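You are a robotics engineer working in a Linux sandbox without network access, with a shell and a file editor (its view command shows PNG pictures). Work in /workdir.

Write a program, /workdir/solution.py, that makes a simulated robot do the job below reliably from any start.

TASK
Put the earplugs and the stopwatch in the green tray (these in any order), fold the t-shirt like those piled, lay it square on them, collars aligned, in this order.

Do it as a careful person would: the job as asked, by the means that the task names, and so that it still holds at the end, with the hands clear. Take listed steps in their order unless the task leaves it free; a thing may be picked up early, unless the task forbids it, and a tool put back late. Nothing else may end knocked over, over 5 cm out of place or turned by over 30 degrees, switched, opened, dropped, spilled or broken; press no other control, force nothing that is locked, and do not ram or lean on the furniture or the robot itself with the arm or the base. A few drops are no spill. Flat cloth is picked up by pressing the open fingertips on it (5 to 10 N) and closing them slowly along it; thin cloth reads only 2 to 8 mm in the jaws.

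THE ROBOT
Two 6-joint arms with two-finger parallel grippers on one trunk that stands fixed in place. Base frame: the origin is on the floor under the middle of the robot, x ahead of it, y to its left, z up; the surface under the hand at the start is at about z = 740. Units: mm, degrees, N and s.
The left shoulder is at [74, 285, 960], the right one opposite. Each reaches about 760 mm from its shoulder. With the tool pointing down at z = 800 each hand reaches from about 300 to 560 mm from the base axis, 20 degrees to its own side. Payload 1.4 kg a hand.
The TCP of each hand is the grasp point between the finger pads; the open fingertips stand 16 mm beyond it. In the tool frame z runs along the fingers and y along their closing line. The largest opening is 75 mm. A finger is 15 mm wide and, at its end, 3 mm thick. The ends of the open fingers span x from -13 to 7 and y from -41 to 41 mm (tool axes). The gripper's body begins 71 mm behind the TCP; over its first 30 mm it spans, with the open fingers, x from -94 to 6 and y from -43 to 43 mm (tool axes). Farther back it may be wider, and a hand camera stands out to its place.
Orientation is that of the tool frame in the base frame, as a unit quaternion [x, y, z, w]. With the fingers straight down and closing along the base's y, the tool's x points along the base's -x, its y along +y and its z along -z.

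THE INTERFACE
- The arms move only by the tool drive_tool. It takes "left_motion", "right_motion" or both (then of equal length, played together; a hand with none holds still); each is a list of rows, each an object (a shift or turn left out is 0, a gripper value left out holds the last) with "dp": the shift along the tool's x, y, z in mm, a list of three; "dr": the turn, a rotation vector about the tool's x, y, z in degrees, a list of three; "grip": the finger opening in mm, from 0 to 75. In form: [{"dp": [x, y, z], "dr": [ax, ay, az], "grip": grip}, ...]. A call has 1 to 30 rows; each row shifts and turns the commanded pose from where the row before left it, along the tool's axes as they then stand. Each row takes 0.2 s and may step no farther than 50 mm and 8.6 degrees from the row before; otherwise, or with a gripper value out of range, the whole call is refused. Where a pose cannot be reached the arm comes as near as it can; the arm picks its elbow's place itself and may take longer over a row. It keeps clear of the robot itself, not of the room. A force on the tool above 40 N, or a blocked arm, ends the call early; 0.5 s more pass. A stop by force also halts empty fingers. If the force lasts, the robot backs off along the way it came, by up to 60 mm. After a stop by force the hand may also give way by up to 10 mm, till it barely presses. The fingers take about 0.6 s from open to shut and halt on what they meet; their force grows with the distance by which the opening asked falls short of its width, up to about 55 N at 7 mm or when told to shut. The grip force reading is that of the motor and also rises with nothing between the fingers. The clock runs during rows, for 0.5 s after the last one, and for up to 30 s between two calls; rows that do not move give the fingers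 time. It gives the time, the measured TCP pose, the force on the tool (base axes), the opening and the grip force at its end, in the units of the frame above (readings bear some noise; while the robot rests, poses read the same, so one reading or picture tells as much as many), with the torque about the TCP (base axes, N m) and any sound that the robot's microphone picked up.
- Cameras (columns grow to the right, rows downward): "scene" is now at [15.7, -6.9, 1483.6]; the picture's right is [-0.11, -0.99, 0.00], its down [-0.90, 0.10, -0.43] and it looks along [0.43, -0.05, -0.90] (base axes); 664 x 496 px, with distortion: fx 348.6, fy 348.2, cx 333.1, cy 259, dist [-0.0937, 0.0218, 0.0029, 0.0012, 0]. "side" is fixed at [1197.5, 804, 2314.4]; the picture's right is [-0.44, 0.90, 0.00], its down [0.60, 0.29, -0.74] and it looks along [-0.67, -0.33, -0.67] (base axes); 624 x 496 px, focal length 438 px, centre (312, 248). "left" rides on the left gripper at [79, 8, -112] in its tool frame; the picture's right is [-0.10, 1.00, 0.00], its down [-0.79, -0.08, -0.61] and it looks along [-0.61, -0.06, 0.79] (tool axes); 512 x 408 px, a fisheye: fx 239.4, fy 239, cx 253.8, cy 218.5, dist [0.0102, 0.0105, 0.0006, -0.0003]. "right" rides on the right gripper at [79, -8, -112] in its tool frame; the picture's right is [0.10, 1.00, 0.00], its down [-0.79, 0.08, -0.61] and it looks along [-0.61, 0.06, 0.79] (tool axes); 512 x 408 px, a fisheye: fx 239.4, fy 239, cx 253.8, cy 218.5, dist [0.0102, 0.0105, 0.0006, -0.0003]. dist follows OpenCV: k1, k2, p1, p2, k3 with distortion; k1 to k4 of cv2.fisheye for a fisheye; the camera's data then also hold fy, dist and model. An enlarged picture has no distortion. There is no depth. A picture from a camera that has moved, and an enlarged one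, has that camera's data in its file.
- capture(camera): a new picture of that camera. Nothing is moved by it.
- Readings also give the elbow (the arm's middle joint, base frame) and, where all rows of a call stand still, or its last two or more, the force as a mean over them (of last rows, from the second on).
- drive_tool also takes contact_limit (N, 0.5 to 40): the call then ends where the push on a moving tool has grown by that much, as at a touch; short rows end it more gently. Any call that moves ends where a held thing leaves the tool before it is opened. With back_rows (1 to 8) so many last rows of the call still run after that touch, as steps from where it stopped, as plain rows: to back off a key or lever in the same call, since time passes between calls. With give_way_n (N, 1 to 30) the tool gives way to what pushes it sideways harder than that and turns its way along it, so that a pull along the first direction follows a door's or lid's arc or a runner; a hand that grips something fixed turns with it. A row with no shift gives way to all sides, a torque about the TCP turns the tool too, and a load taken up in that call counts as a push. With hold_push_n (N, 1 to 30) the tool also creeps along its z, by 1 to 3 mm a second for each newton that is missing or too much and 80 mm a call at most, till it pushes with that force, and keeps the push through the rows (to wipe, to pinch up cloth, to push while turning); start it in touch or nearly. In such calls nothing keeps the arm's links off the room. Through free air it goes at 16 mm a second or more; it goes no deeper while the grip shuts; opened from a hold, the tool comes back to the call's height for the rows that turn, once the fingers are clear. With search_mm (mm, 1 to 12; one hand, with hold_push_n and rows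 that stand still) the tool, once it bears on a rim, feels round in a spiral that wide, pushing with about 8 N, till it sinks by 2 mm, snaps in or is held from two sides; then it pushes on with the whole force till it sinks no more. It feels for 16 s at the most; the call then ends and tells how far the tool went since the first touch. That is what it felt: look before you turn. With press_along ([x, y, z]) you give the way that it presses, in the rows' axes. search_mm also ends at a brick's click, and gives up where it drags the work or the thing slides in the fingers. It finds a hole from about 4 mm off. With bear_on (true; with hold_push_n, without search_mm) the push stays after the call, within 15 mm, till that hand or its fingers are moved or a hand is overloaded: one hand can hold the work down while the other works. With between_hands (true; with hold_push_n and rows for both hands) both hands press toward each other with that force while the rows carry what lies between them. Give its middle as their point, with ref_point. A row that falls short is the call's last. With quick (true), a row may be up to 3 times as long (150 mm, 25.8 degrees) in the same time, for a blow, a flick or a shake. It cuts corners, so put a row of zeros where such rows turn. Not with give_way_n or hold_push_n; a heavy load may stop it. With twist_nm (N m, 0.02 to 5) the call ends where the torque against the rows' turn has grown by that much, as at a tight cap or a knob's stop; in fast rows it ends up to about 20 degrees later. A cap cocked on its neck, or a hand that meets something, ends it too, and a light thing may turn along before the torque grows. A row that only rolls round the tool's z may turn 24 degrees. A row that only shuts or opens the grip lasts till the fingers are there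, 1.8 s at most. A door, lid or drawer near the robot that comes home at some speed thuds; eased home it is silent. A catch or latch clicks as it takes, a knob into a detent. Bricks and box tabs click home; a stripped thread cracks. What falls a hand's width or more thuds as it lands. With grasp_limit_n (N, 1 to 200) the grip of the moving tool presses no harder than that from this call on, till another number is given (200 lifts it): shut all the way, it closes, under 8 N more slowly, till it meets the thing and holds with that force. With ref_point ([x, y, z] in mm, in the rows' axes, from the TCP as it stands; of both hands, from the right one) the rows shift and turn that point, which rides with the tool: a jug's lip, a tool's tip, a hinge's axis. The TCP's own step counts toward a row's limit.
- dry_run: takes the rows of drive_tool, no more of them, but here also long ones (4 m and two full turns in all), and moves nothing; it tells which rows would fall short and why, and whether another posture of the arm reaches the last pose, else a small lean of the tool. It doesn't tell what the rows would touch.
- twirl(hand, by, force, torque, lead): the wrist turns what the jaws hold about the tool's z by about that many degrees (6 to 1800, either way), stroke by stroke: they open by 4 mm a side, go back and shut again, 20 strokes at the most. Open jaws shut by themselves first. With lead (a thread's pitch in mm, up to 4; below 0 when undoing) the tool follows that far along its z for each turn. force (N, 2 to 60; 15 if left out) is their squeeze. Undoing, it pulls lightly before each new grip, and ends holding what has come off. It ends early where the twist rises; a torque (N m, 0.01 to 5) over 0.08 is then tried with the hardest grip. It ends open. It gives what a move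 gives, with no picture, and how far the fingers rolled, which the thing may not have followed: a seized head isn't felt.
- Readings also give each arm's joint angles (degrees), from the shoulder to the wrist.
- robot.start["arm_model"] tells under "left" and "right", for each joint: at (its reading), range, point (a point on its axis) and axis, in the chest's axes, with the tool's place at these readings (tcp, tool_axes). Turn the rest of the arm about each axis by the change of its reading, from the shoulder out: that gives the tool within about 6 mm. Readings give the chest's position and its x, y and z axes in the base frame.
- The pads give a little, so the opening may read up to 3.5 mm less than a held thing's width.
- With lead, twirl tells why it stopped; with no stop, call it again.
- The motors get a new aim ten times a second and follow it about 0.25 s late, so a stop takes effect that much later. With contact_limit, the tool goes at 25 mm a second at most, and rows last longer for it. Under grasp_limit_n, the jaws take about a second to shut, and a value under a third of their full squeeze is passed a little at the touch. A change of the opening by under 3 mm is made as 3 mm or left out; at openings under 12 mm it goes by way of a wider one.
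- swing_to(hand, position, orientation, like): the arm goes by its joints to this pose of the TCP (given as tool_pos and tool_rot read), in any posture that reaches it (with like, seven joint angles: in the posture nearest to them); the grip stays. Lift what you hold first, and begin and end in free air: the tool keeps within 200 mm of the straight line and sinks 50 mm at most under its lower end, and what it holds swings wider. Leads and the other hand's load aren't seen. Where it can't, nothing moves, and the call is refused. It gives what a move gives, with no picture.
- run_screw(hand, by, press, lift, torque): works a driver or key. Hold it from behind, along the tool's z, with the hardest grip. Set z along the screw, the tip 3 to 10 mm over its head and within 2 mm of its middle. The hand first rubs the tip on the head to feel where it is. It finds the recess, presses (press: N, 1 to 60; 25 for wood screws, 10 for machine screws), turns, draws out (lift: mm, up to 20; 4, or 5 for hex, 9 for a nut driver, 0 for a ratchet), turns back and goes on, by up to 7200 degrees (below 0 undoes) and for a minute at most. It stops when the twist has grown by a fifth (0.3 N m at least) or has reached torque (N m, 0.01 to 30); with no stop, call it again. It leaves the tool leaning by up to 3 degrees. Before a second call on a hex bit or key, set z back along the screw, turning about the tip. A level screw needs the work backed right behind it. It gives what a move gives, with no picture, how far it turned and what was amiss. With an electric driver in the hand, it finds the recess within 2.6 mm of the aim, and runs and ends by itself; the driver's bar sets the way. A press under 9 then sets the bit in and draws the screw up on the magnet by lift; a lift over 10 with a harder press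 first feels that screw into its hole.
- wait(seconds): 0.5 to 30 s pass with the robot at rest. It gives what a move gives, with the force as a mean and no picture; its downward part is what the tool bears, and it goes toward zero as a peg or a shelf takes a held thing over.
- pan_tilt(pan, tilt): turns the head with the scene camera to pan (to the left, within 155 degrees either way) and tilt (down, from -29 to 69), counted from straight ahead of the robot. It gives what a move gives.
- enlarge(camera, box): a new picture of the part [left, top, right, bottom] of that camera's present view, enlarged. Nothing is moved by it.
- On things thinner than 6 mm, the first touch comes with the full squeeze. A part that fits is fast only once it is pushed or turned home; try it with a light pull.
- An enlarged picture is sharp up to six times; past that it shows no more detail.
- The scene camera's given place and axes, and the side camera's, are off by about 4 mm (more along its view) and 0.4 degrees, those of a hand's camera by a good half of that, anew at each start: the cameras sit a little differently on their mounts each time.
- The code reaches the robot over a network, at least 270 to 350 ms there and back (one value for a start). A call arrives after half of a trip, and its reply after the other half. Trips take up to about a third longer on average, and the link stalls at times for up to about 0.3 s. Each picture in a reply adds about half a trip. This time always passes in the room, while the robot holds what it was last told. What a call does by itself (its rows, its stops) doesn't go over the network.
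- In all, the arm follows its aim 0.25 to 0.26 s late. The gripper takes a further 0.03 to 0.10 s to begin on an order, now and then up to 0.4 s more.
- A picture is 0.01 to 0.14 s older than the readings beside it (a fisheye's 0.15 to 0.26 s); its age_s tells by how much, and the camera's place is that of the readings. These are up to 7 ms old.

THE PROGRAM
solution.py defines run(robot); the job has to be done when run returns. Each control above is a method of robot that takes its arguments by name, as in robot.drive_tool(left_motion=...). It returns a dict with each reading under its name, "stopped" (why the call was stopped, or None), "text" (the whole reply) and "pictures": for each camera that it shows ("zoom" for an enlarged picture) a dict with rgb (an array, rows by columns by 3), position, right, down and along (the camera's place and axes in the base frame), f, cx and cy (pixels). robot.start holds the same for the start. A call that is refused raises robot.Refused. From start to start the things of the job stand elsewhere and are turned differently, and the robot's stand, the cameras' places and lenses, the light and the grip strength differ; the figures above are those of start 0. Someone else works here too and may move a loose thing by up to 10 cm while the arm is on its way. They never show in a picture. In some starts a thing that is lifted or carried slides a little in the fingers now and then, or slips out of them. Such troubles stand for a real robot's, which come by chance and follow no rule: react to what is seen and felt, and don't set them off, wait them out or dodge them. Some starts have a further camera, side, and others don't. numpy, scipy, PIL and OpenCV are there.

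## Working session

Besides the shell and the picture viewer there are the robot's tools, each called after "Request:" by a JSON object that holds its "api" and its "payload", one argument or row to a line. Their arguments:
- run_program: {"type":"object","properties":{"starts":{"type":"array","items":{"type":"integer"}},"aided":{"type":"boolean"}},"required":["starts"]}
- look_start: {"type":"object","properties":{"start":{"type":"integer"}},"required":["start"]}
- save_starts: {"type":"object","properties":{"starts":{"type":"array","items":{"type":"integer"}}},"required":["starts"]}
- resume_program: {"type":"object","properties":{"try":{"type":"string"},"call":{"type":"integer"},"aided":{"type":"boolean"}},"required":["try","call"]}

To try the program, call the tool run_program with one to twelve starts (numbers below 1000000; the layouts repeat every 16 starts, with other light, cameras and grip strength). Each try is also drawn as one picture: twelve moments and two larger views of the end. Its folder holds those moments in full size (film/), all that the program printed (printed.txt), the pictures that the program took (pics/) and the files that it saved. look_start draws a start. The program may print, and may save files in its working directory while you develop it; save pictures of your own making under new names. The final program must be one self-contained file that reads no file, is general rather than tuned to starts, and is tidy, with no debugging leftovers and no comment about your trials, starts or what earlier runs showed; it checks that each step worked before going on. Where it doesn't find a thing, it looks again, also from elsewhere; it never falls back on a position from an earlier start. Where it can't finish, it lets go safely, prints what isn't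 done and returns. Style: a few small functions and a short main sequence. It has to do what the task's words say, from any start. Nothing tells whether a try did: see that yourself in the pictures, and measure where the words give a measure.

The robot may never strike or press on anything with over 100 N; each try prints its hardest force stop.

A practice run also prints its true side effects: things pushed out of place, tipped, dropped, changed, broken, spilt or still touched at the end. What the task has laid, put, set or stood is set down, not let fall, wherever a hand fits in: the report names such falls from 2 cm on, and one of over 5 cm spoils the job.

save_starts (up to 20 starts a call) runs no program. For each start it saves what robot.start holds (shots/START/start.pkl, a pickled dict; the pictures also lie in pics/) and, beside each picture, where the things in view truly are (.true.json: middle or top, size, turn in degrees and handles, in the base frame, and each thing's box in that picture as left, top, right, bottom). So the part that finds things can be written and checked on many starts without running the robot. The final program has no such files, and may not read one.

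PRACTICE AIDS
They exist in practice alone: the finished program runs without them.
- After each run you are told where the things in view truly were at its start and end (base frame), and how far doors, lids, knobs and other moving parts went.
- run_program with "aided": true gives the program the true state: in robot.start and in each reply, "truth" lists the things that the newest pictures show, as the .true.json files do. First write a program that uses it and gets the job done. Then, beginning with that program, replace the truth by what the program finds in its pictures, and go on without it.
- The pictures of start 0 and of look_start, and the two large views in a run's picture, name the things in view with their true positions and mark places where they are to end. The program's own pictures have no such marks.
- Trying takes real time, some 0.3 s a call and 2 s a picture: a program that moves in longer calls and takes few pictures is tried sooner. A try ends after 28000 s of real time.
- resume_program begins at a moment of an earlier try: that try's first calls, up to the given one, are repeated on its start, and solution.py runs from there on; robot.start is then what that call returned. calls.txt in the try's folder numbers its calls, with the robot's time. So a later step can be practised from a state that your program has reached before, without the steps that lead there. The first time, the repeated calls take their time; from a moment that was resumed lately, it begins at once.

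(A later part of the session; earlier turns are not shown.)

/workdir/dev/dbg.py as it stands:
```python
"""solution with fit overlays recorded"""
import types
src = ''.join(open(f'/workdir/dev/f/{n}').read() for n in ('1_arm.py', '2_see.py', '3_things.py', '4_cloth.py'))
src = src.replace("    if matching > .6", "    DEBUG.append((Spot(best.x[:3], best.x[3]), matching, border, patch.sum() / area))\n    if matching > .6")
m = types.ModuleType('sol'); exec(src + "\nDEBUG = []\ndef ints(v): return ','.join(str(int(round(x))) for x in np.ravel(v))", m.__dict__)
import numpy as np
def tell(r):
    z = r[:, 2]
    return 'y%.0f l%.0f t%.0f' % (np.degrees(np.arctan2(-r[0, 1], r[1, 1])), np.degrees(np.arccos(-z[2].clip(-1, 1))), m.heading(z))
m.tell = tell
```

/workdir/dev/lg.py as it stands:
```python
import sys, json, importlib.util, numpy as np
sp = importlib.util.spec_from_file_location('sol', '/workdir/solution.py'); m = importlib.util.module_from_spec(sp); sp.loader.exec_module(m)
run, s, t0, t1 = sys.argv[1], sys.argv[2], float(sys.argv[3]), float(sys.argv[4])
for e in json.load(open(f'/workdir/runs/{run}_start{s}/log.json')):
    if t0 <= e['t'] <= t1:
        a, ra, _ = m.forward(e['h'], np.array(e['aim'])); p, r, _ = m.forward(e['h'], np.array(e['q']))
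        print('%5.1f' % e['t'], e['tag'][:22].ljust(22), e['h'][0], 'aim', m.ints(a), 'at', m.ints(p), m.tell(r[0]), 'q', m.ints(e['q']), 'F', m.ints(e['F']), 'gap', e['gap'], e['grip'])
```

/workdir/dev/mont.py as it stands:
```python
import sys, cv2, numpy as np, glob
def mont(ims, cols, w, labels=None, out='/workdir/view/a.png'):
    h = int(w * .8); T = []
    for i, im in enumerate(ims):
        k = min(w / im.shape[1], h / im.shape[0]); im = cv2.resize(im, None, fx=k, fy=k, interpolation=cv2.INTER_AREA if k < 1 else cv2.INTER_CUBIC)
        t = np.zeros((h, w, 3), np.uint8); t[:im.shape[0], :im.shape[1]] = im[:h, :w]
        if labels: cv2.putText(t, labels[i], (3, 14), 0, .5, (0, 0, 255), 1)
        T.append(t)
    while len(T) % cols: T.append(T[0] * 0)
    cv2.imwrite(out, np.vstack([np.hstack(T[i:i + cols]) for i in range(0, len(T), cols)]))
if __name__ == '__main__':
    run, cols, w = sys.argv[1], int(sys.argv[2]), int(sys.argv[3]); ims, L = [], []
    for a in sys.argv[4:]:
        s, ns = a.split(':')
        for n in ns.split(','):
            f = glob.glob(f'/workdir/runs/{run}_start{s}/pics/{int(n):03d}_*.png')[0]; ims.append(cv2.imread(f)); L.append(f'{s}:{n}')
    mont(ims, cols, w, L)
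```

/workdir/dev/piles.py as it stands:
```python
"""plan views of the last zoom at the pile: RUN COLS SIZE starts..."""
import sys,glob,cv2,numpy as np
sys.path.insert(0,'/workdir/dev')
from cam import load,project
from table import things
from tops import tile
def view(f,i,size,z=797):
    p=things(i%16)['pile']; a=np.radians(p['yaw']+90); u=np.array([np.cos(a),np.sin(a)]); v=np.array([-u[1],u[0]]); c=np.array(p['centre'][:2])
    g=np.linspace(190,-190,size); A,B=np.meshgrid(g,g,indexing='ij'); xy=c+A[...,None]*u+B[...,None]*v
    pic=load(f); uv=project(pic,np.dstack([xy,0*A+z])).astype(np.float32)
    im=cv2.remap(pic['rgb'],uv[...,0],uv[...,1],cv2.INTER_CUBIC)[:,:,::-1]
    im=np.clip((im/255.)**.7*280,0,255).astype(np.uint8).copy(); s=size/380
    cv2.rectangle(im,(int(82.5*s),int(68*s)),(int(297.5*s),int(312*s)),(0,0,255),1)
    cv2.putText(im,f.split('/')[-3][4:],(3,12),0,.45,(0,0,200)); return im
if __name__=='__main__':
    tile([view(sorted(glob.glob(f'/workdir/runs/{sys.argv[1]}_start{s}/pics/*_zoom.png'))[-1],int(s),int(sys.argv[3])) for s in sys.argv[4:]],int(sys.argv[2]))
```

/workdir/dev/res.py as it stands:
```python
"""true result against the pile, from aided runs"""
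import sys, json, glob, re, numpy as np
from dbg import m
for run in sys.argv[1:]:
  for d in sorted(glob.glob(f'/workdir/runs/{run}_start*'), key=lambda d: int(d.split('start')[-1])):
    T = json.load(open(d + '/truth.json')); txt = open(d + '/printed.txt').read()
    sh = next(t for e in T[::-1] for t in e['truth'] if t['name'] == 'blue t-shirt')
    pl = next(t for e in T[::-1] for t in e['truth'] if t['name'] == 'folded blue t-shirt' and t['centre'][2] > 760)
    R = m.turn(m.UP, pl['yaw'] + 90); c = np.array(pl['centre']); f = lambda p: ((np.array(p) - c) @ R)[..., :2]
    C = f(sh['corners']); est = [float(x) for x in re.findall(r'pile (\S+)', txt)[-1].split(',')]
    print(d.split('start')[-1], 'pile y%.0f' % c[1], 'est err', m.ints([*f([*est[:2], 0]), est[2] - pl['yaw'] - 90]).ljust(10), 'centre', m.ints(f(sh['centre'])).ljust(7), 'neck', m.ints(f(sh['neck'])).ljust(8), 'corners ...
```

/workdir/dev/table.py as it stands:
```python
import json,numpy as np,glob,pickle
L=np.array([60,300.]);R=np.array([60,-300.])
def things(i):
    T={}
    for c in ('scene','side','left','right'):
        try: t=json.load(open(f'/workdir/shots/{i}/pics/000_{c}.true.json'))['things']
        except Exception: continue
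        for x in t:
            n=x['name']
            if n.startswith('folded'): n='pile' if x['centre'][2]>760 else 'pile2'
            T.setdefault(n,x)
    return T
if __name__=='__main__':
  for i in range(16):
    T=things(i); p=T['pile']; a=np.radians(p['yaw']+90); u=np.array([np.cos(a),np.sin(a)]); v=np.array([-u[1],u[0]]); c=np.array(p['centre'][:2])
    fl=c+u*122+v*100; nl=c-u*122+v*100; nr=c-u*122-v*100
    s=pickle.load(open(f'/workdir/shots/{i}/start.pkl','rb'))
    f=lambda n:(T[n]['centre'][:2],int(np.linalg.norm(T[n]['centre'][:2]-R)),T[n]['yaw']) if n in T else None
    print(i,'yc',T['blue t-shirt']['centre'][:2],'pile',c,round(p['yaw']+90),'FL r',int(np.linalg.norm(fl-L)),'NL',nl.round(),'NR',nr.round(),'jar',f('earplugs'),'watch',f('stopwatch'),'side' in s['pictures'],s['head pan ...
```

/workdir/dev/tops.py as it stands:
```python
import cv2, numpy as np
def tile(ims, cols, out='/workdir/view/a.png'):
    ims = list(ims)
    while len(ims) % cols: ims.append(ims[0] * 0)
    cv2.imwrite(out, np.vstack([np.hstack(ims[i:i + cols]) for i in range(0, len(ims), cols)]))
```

```bash
cd /workdir/dev; python res.py 032; python piles.py 032 4 380 80 96 109 98 94 108 95 91 97 99 100 106
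```

```text
80 pile y-447 est err -1,-5,-5   centre 0,1     neck 118,-22  corners 104,112   -99,106   -107,-101 93,-113   hem 96,92 95,-76 top 43.0
91 pile y-314 est err 10,1,1     centre -3,-8   neck 106,4    corners 96,108    -114,84   -99,-118  113,-110  hem 90,92 105,-98 top 43.0
94 pile y-391 est err -4,-1,0    centre 0,10    neck 116,2    corners 102,121   -97,118   -101,-103 99,-101   hem 107,94 93,-75 top 47.0
95 pile y-284 est err -5,-7,0    centre -4,-2   neck 114,-17  corners -105,104  -119,-109 110,-103  95,114    hem 93,82 88,-87 top 42.0
96 pile y-447 est err 5,-8,-4    centre 13,0    neck 130,-8   corners 116,106   -88,103   -90,-105  108,-102  hem 118,82 101,-90 top 50.0
97 pile y-302 est err 6,8,0      centre -3,-2   neck 108,11   corners -110,102  -111,-112 103,-105  91,114    hem 113,53 101,-72 top 41.0
98 pile y-425 est err -5,-4,0    centre -7,4    neck 116,-5   corners -111,108  -112,-103 107,-100  92,126    hem 79,84 85,-87 top 41.0
99 pile y-246 est err 7,-6,1     centre 3,-13   neck 116,-8   corners 105,97    -102,83   -101,-119 111,-115  hem 115,57 96,-85 top 40.0
100 pile y-377 est err -2,8,-1    centre -3,-11  neck 118,-20  corners 110,96    -106,90   -118,-109 104,-119  hem 91,82 85,-97 top 38.0
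106 pile y-282 est err -1,10,0    centre -2,-5   neck 118,24   corners 95,112    -108,99   -113,-115 107,-89   hem 102,67 83,-92 top 45.0
108 pile y-411 est err 1,-2,-1    centre -2,-6   neck 115,-6   corners 96,103    -102,91   -111,-108 104,-110  hem 105,64 76,-87 top 43.0
109 pile y-450 est err 6,11,-1    centre -2,10   neck 116,7    corners -103,118  -111,-94  97,-102   110,105   hem 102,83 85,-82 top 42.0
```

View /workdir/view/a.png

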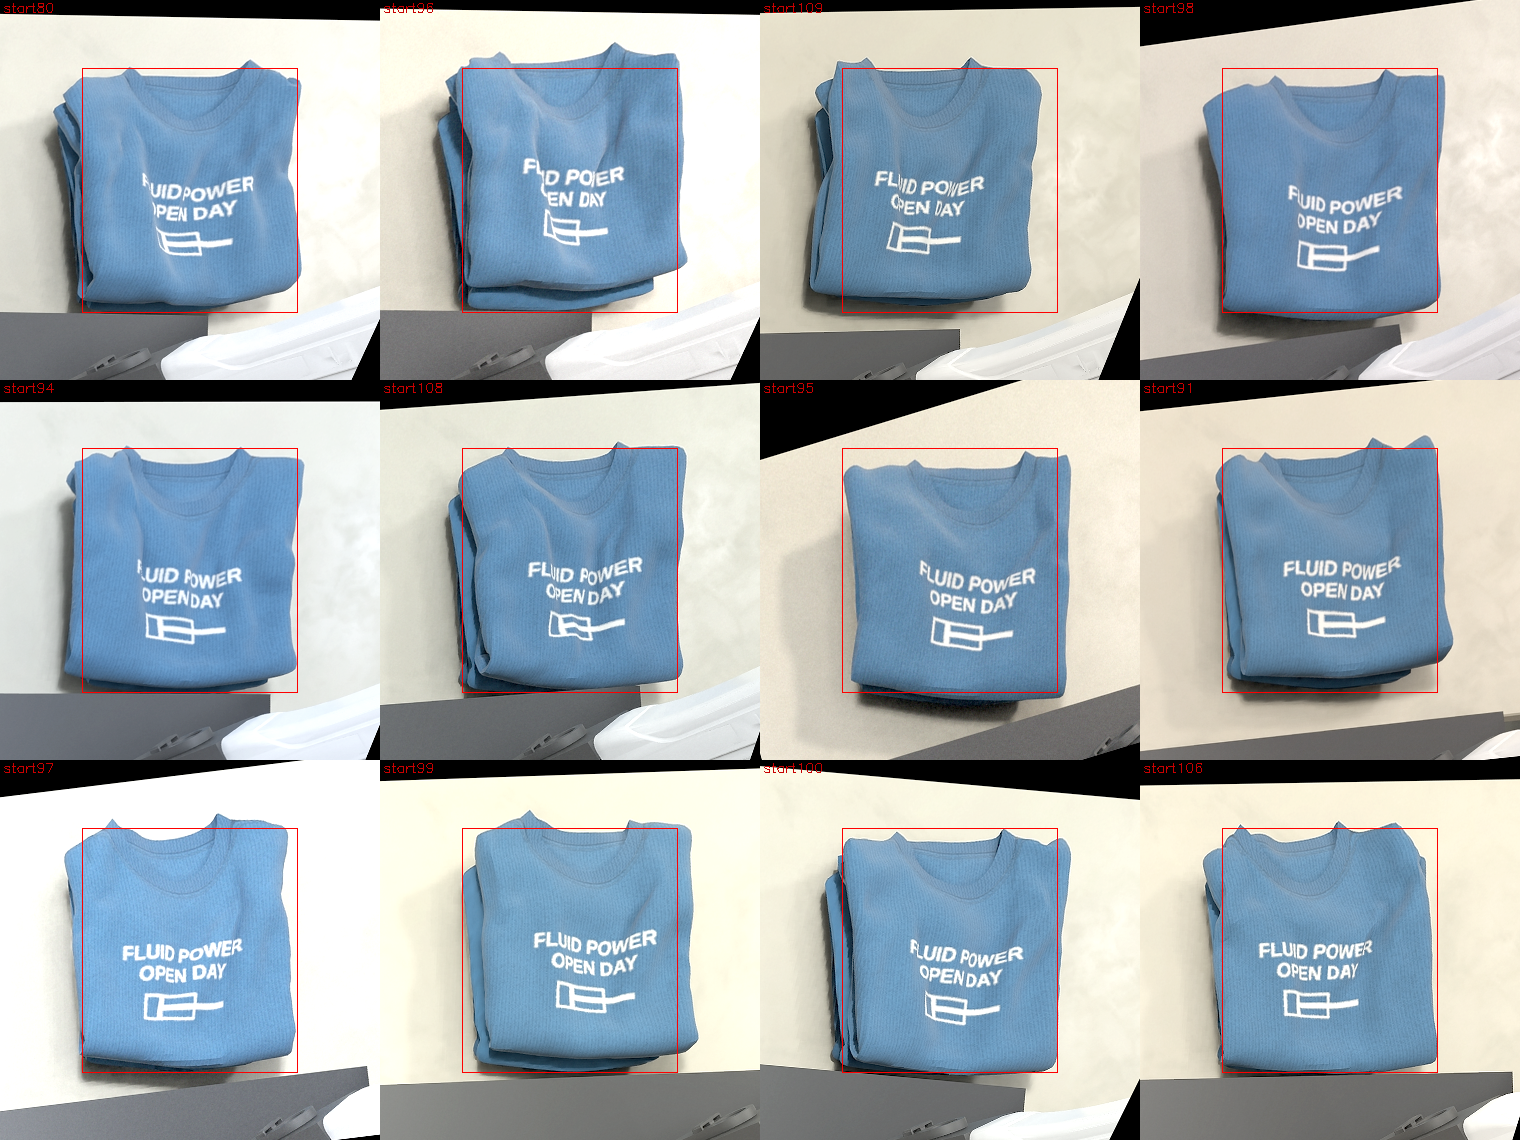

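```bash
cd /workdir/dev; python lg.py 032 96 318 360; python lg.py 032 80 328 370;  python lg.py 029 64 338 370; ls ../runs/032_start96/film; ls ../runs/032_start106/pics/*png | xargs -n1 basename | tr '\n' ' ' | cut -c900-
```

```text
318.0 close_on<pinch         l aim 419,36,746 at 422,33,759 y-16 l8 t-86 q -32,55,58,63,-6,-16 F -1,0,1 gap 66.6 0.1
318.0 close_on<pinch         r aim 371,-135,755 at 372,-134,764 y-15 l7 t67 q 22,34,95,46,5,37 F 0,0,2 gap 67.2 0.0
320.3 close_on<pinch         l aim 408,50,700 at 423,32,743 y-17 l9 t-86 q -32,56,60,59,-7,-16 F 1,-2,15 gap 66.4 0.0
320.3 close_on<pinch         r aim 356,-148,715 at 370,-135,742 y-15 l7 t71 q 21,37,96,42,5,37 F 0,1,14 gap 67.0 0.0
323.5 close_on<pinch         l aim 400,26,698 at 413,3,745 y-17 l19 t-100 q -32,56,61,55,-18,-17 F -2,1,13 gap 9.6 54.7
323.5 close_on<pinch         r aim 359,-124,712 at 377,-108,743 y-15 l17 t77 q 21,37,98,35,14,37 F -1,-2,14 gap 8.0 33.1
326.9 carry<lay_on_pile      l aim 319,33,961 at 326,34,952 y-17 l19 t-97 q -35,21,70,79,-17,-20 F 0,0,-1 gap 9.6 53.4
326.9 carry<lay_on_pile      r aim 284,-83,964 at 289,-80,957 y-14 l18 t73 q 32,2,93,72,12,48 F 0,-1,-1 gap 7.6 31.9
333.2 carry<lay_on_pile      l aim 199,-399,977 at 206,-397,983 y34 l82 t-109 q -66,71,27,3,-43,-93 F -2,4,1 gap 8.8 49.3
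333.2 carry<lay_on_pile      r aim 205,-517,967 at 204,-514,969 y2 l14 t47 q -58,5,84,95,14,-60 F 0,2,-2 gap 7.6 31.6
337.3 carry<lay_on_pile      l aim 359,-391,800 at 354,-396,822 y-9 l68 t-57 q -66,79,29,4,9,-75 F -4,8,2 gap 8.6 48.8
337.3 carry<lay_on_pile      r aim 372,-513,799 at 359,-513,800 y1 l33 t45 q -47,37,84,61,33,-44 F -3,3,0 gap 7.6 31.4
339.8 release<carry          l aim 354,-352,914 at 356,-361,925 y-11 l70 t-57 q -65,58,50,2,7,-74 F 1,-5,0 gap 33.8 0.1
342.1 release<carry          r aim 362,-557,902 at 367,-554,891 y2 l34 t43 q -51,37,62,84,34,-48 F 0,0,0 gap 39.6 0.0
350.5 travel<park            l aim 250,550,930 at 255,556,924 y50 l1 t152 q 52,21,76,84,1,2 F 2,3,2 gap 33.8 0.1
350.5 travel<park            r aim 220,-620,930 at 226,-623,923 y-59 l1 t72 q -62,30,61,89,0,-4 F 2,-4,0 gap 39.6 0.0
328.9 close_on<pinch         l aim 414,28,704 at 434,13,744 y-22 l9 t-58 q -35,57,56,58,-3,-13 F 2,-2,13 gap 73.6 0.0
328.9 close_on<pinch         r aim 349,-167,719 at 362,-155,742 y-21 l6 t79 q 18,35,100,42,5,39 F 0,-1,13 gap 74.1 0.2
332.9 close_on<pinch         l aim 401,2,702 at 421,-13,745 y-23 l16 t-88 q -35,57,57,55,-13,-14 F 2,1,14 gap 8.5 53.1
332.9 close_on<pinch         r aim 356,-141,716 at 376,-123,745 y-21 l17 t73 q 18,35,102,33,14,40 F 0,0,14 gap 8.8 55.2
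336.6 carry<lay_on_pile      l aim 329,23,974 at 334,22,964 y-23 l17 t-84 q -38,23,64,81,-12,-17 F -1,0,-1 gap 8.3 52.5
336.6 carry<lay_on_pile      r aim 279,-91,971 at 284,-90,962 y-20 l18 t68 q 31,-2,96,72,11,52 F 0,-1,0 gap 8.7 54.9
343.1 carry<lay_on_pile      l aim 193,-398,984 at 199,-397,998 y42 l83 t-110 q -66,69,27,3,-44,-96 F 1,0,2 gap 7.8 50.4
343.1 carry<lay_on_pile      r aim 198,-516,970 at 196,-514,972 y-1 l14 t41 q -60,3,85,94,14,-59 F 1,2,0 gap 8.7 55.3
347.1 carry<lay_on_pile      l aim 359,-391,802 at 352,-394,819 y-7 l67 t-57 q -66,79,30,5,8,-76 F -3,7,3 gap 7.8 50.3
347.1 carry<lay_on_pile      r aim 372,-516,799 at 357,-517,800 y0 l33 t44 q -48,37,84,60,33,-44 F -3,2,1 gap 8.7 55.1
349.7 release<carry          l aim 352,-350,911 at 351,-358,919 y-10 l69 t-57 q -65,57,51,2,7,-74 F 2,-4,0 gap 34.0 0.0
352.0 release<carry          r aim 361,-560,903 at 367,-557,890 y1 l34 t41 q -51,37,62,83,34,-47 F 0,0,0 gap 39.8 0.2
360.5 travel<park            l aim 250,550,930 at 256,554,925 y51 l1 t115 q 52,20,76,84,1,1 F 3,2,0 gap 34.0 0.0
360.5 travel<park            r aim 220,-620,930 at 225,-623,920 y-59 l1 t53 q -63,30,62,88,1,-4 F 2,-3,0 gap 39.8 0.0
339.6 close_on<pinch         l aim 428,61,704 at 437,48,744 y-16 l9 t-69 q -30,55,62,57,-6,-15 F -2,1,12 gap 70.9 0.1
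339.6 close_on<pinch         r aim 370,-138,720 at 382,-126,742 y-16 l5 t85 q 22,41,89,47,5,38 F -1,0,9 gap 70.9 0.2
343.1 close_on<pinch         l aim 419,35,702 at 428,16,746 y-16 l18 t-91 q -30,55,62,54,-16,-16 F -1,1,13 gap 8.6 43.0
343.1 close_on<pinch         r aim 375,-112,717 at 390,-97,744 y-15 l14 t81 q 22,41,91,41,12,38 F 0,-1,12 gap 8.6 33.7
346.5 carry<lay_on_pile      l aim 332,46,978 at 336,45,970 y-17 l19 t-88 q -33,20,68,82,-15,-19 F 0,0,-1 gap 8.3 41.9
346.5 carry<lay_on_pile      r aim 293,-68,985 at 298,-64,978 y-15 l16 t75 q 34,7,82,79,10,50 F 0,-1,-1 gap 8.6 32.2
353.2 carry<lay_on_pile      l aim 187,-390,981 at 193,-387,990 y34 l78 t-111 q -66,66,31,10,-44,-95 F 2,-2,1 gap 7.9 39.4
353.2 carry<lay_on_pile      r aim 189,-501,975 at 191,-505,983 y-1 l14 t32 q -60,-1,87,94,14,-58 F 1,0,1 gap 8.3 32.0
357.4 carry<lay_on_pile      l aim 359,-386,806 at 350,-386,821 y-8 l64 t-58 q -66,76,31,9,7,-73 F -4,7,2 gap 7.9 39.3
357.4 carry<lay_on_pile      r aim 369,-504,801 at 356,-504,804 y1 l33 t44 q -47,35,87,59,33,-43 F -3,3,0 gap 8.3 31.1
359.9 release<carry          l aim 350,-341,913 at 348,-349,915 y-10 l65 t-59 q -64,56,51,9,5,-72 F 0,-1,1 gap 33.8 0.0
362.2 release<carry          r aim 359,-549,905 at 365,-546,897 y2 l34 t41 q -50,34,65,82,34,-47 F 0,0,0 gap 40.3 0.1
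00_0s.png
01_16s.png
02_44s.png
03_66s.png
04_82s.png
05_108s.png
06_134s.png
07_177s.png
08_213s.png
09_251s.png
10_314s.png
11_352s.png
_zoom.png 241_left.png 251_zoom.png 252_zoom.png 253_zoom.png 255_left.png 256_right.png 269_zoom.png 270_zoom.png 
```

```bash
cd /workdir/dev; ls ../runs/032_start106/pics/*png | xargs -n1 basename | tr '\n' ' ' | sed 's/.png//g'| cut -c380-; echo; ls ../runs/032_start100/pics/*png | xargs -n1 basename | tr '\n' ' ' | sed 's/.png//g'| cut -c380-; echo; cat errs.py | head -50; python lg.py 032 106 243 290
```

```text
_zoom 105_left 107_left 113_left 121_zoom 123_zoom 124_zoom 125_zoom 126_zoom 128_left 138_zoom 140_right 150_zoom 153_left 154_right 174_zoom 177_left 178_right 197_zoom 199_left 200_right 209_zoom 211_left 212_right 230_zoom 233_zoom 238_zoom 239_zoom 241_left 251_zoom 252_zoom 253_zoom 255_left 256_right 269_zoom 270_zoom 

_zoom 102_left 105_left 112_left 121_zoom 122_zoom 123_zoom 124_zoom 125_zoom 127_left 137_zoom 139_right 149_zoom 151_left 153_right 159_zoom 163_zoom 168_zoom 169_zoom 171_left 187_zoom 188_zoom 189_zoom 191_left 192_right 205_zoom 206_zoom 

"""all hand errors of a run, recomputed from its pictures"""
import sys, glob, json, re, pickle, cv2, numpy as np
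from multiprocessing import Pool
from dbg import m
from collar_far import load
from reg import A
def items(d):
    L = json.load(open(d + '/log.json')); txt = open(d + '/printed.txt').read()
    est = [float(x) for x in re.findall(r'pile (\S+)', txt)[0].split(',')]
    pile = m.Packet(np.array([*est[:2], 783]), m.unit(est[2]), 243.5, est[3]); fs = sorted(glob.glob(d + '/pics/*.png'))
    for i, e in enumerate(L):
        if not e['tag'].startswith('travel<pinch'): continue
        kind = next(x['tag'] for x in L[i:] if x['tag'].split('<')[0] in ('fold_sleeve', 'fold_corner', 'fold_collar', 'draw_near', 'swing_round', 'carry')).split('<')[0]
        h = e['h']; tip, rot, _ = m.forward(h, np.array(e['q']))
        want = tip[0] + rot[0] @ (np.array([79, 8 * m.SIDES[h], -112]) - m.TIP)
        f = min((f for f in fs if f.endswith(h + '.png')), key=lambda f: np.linalg.norm(json.load(open(f[:-4] + '.json'))['position'] - want))
        zs = [z for z in fs[:fs.index(f)] if 'zoom' in z and 560 < json.load(open(z[:-4] + '.json'))['f'] < 620 and abs(json.load(open(z[:-4] + '.json'))['right'][0]) < .05]
        stack = kind in ('swing_round', 'carry'); outline = m.solid(m.cloth_patches(load(zs[-1]), pile, 753 if stack else 744, 20000)[0])
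        yield kind, h, A(load(f), (tip[0], rot[0])), outline, 753 if stack else 744
def one(d):
    return d.split('start')[-1], [(k, h, m.hand_error(a, h, o, z)) for k, h, a, o, z in items(d)]
TOTAL = {55: 5.5, 56: -2.5, 59: -11, 61: 3, 62: 19, 64: 21.5, 65: -5, 70: -13.5, 73: -4, 74: -4, 76: -5, 77: -4.5}
if __name__ == '__main__':
    for s, E in Pool().map(one, sorted(glob.glob('/workdir/runs/026_start*'))):
        print(s, '%5.1f' % TOTAL[int(s)], ' '.join('%s%s %-9s' % (k.split('_')[-1][:3], h[0].upper(), m.ints(e[:3])) for k, h, e in E if k not in ('draw_near', 'fold_corner')))
243.2 travel<park            r aim 220,-620,930 at 218,-624,920 y-61 l1 t171 q -63,30,63,88,-1,-3 F 2,-3,0 gap 35.5 0.1
250.7 travel<pinch           l aim 657,200,832 at 652,201,835 y-32 l39 t-32 q -6,54,47,42,-16,21 F -6,1,-1 gap 46.0 0.1
250.7 travel<pinch           r aim 664,5,832 at 660,8,840 y29 l47 t29 q 27,67,28,38,1,-2 F -8,-4,0 gap 45.5 0.0
253.3 close_on<pinch         l aim 657,200,777 at 661,200,791 y-32 l40 t-32 q -6,59,49,34,-16,21 F 0,0,2 gap 46.0 0.1
253.3 close_on<pinch         r aim 667,-6,783 at 668,-6,803 y29 l45 t30 q 25,73,22,40,3,-2 F 0,0,1 gap 45.5 0.1
254.6 close_on<pinch         l aim 653,198,751 at 658,200,767 y-33 l40 t-32 q -6,61,52,30,-17,21 F 1,-1,1 gap 46.0 0.0
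254.6 close_on<pinch         r aim 671,-8,755 at 662,-9,755 y28 l42 t30 q 25,78,21,38,4,-1 F -8,-4,0 gap 45.5 0.0
256.8 close_on<pinch         l aim 604,206,679 at 662,196,751 y-34 l42 t-34 q -6,63,53,25,-18,22 F -2,1,13 gap 46.0 0.0
256.8 close_on<pinch         r aim 625,-30,678 at 667,-6,745 y29 l44 t31 q 25,79,23,34,4,-1 F 1,0,7 gap 45.4 0.1
259.4 close_on<pinch         l aim 594,194,679 at 659,182,751 y-35 l43 t-35 q -7,62,55,23,-19,21 F 1,1,13 gap 0.0 38.4
259.4 close_on<pinch         r aim 616,-18,679 at 664,4,745 y29 l45 t31 q 26,78,25,31,4,-1 F 6,2,8 gap 3.9 14.4
261.5 pinch<fold_collar      l aim 627,217,710 at 641,204,748 y-31 l36 t-33 q -6,62,52,33,-15,21 F -9,-2,7 gap 46.0 0.9
263.5 close_on<pinch         l aim 652,192,777 at 655,196,783 y-32 l40 t-32 q -7,59,52,33,-16,21 F 3,0,0 gap 45.9 0.1
264.7 close_on<pinch         l aim 645,186,748 at 652,193,764 y-33 l40 t-33 q -7,60,54,29,-17,21 F 1,0,1 gap 45.9 0.1
267.0 close_on<pinch         l aim 598,195,680 at 655,191,751 y-33 l41 t-33 q -7,62,55,26,-16,21 F -1,2,12 gap 45.8 0.1
269.6 close_on<pinch         l aim 588,183,680 at 653,174,751 y-34 l43 t-34 q -8,61,57,22,-17,20 F 1,1,12 gap 0.0 38.6
271.9 pinch<fold_collar      l aim 618,207,707 at 641,192,751 y-33 l37 t-34 q -7,61,54,31,-16,20 F -6,-1,8 gap 46.0 0.5
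273.9 close_on<pinch         l aim 648,186,777 at 651,186,786 y-33 l40 t-33 q -7,58,54,32,-16,20 F 1,1,1 gap 45.9 0.1
275.1 close_on<pinch         l aim 643,189,747 at 647,188,762 y-33 l40 t-33 q -7,59,56,27,-16,20 F 0,0,0 gap 45.9 0.1
277.4 close_on<pinch         l aim 604,193,687 at 653,185,751 y-33 l41 t-33 q -7,61,55,26,-16,20 F -5,1,11 gap 45.8 0.1
280.0 close_on<pinch         l aim 595,181,688 at 652,173,751 y-34 l42 t-34 q -8,61,57,23,-17,19 F 0,1,12 gap 0.0 38.6
282.1 check_grip<pinch       l aim 646,189,764 at 652,180,757 y-35 l43 t-35 q -7,60,58,23,-19,20 F 6,-2,-1 gap 0.0 38.6
282.1 check_grip<pinch       r aim 665,-11,770 at 662,-8,753 y29 l45 t31 q 25,75,29,31,4,-2 F 7,4,-3 gap 3.9 14.7
284.9 release<check_grip     l aim 655,198,863 at 655,194,846 y-35 l44 t-35 q -6,51,53,35,-20,22 F -1,-1,-1 gap 35.0 0.0
284.9 release<check_grip     r aim 665,-26,860 at 664,-23,837 y29 l45 t31 q 23,66,29,40,5,-3 F -1,0,-1 gap 34.8 0.0
```

```bash
cd /workdir/dev; python mont.py 032 4 400 106:150,153,154,174,177,197,199,211 100:169,171 106:209,239
```

```text
(no output)
```

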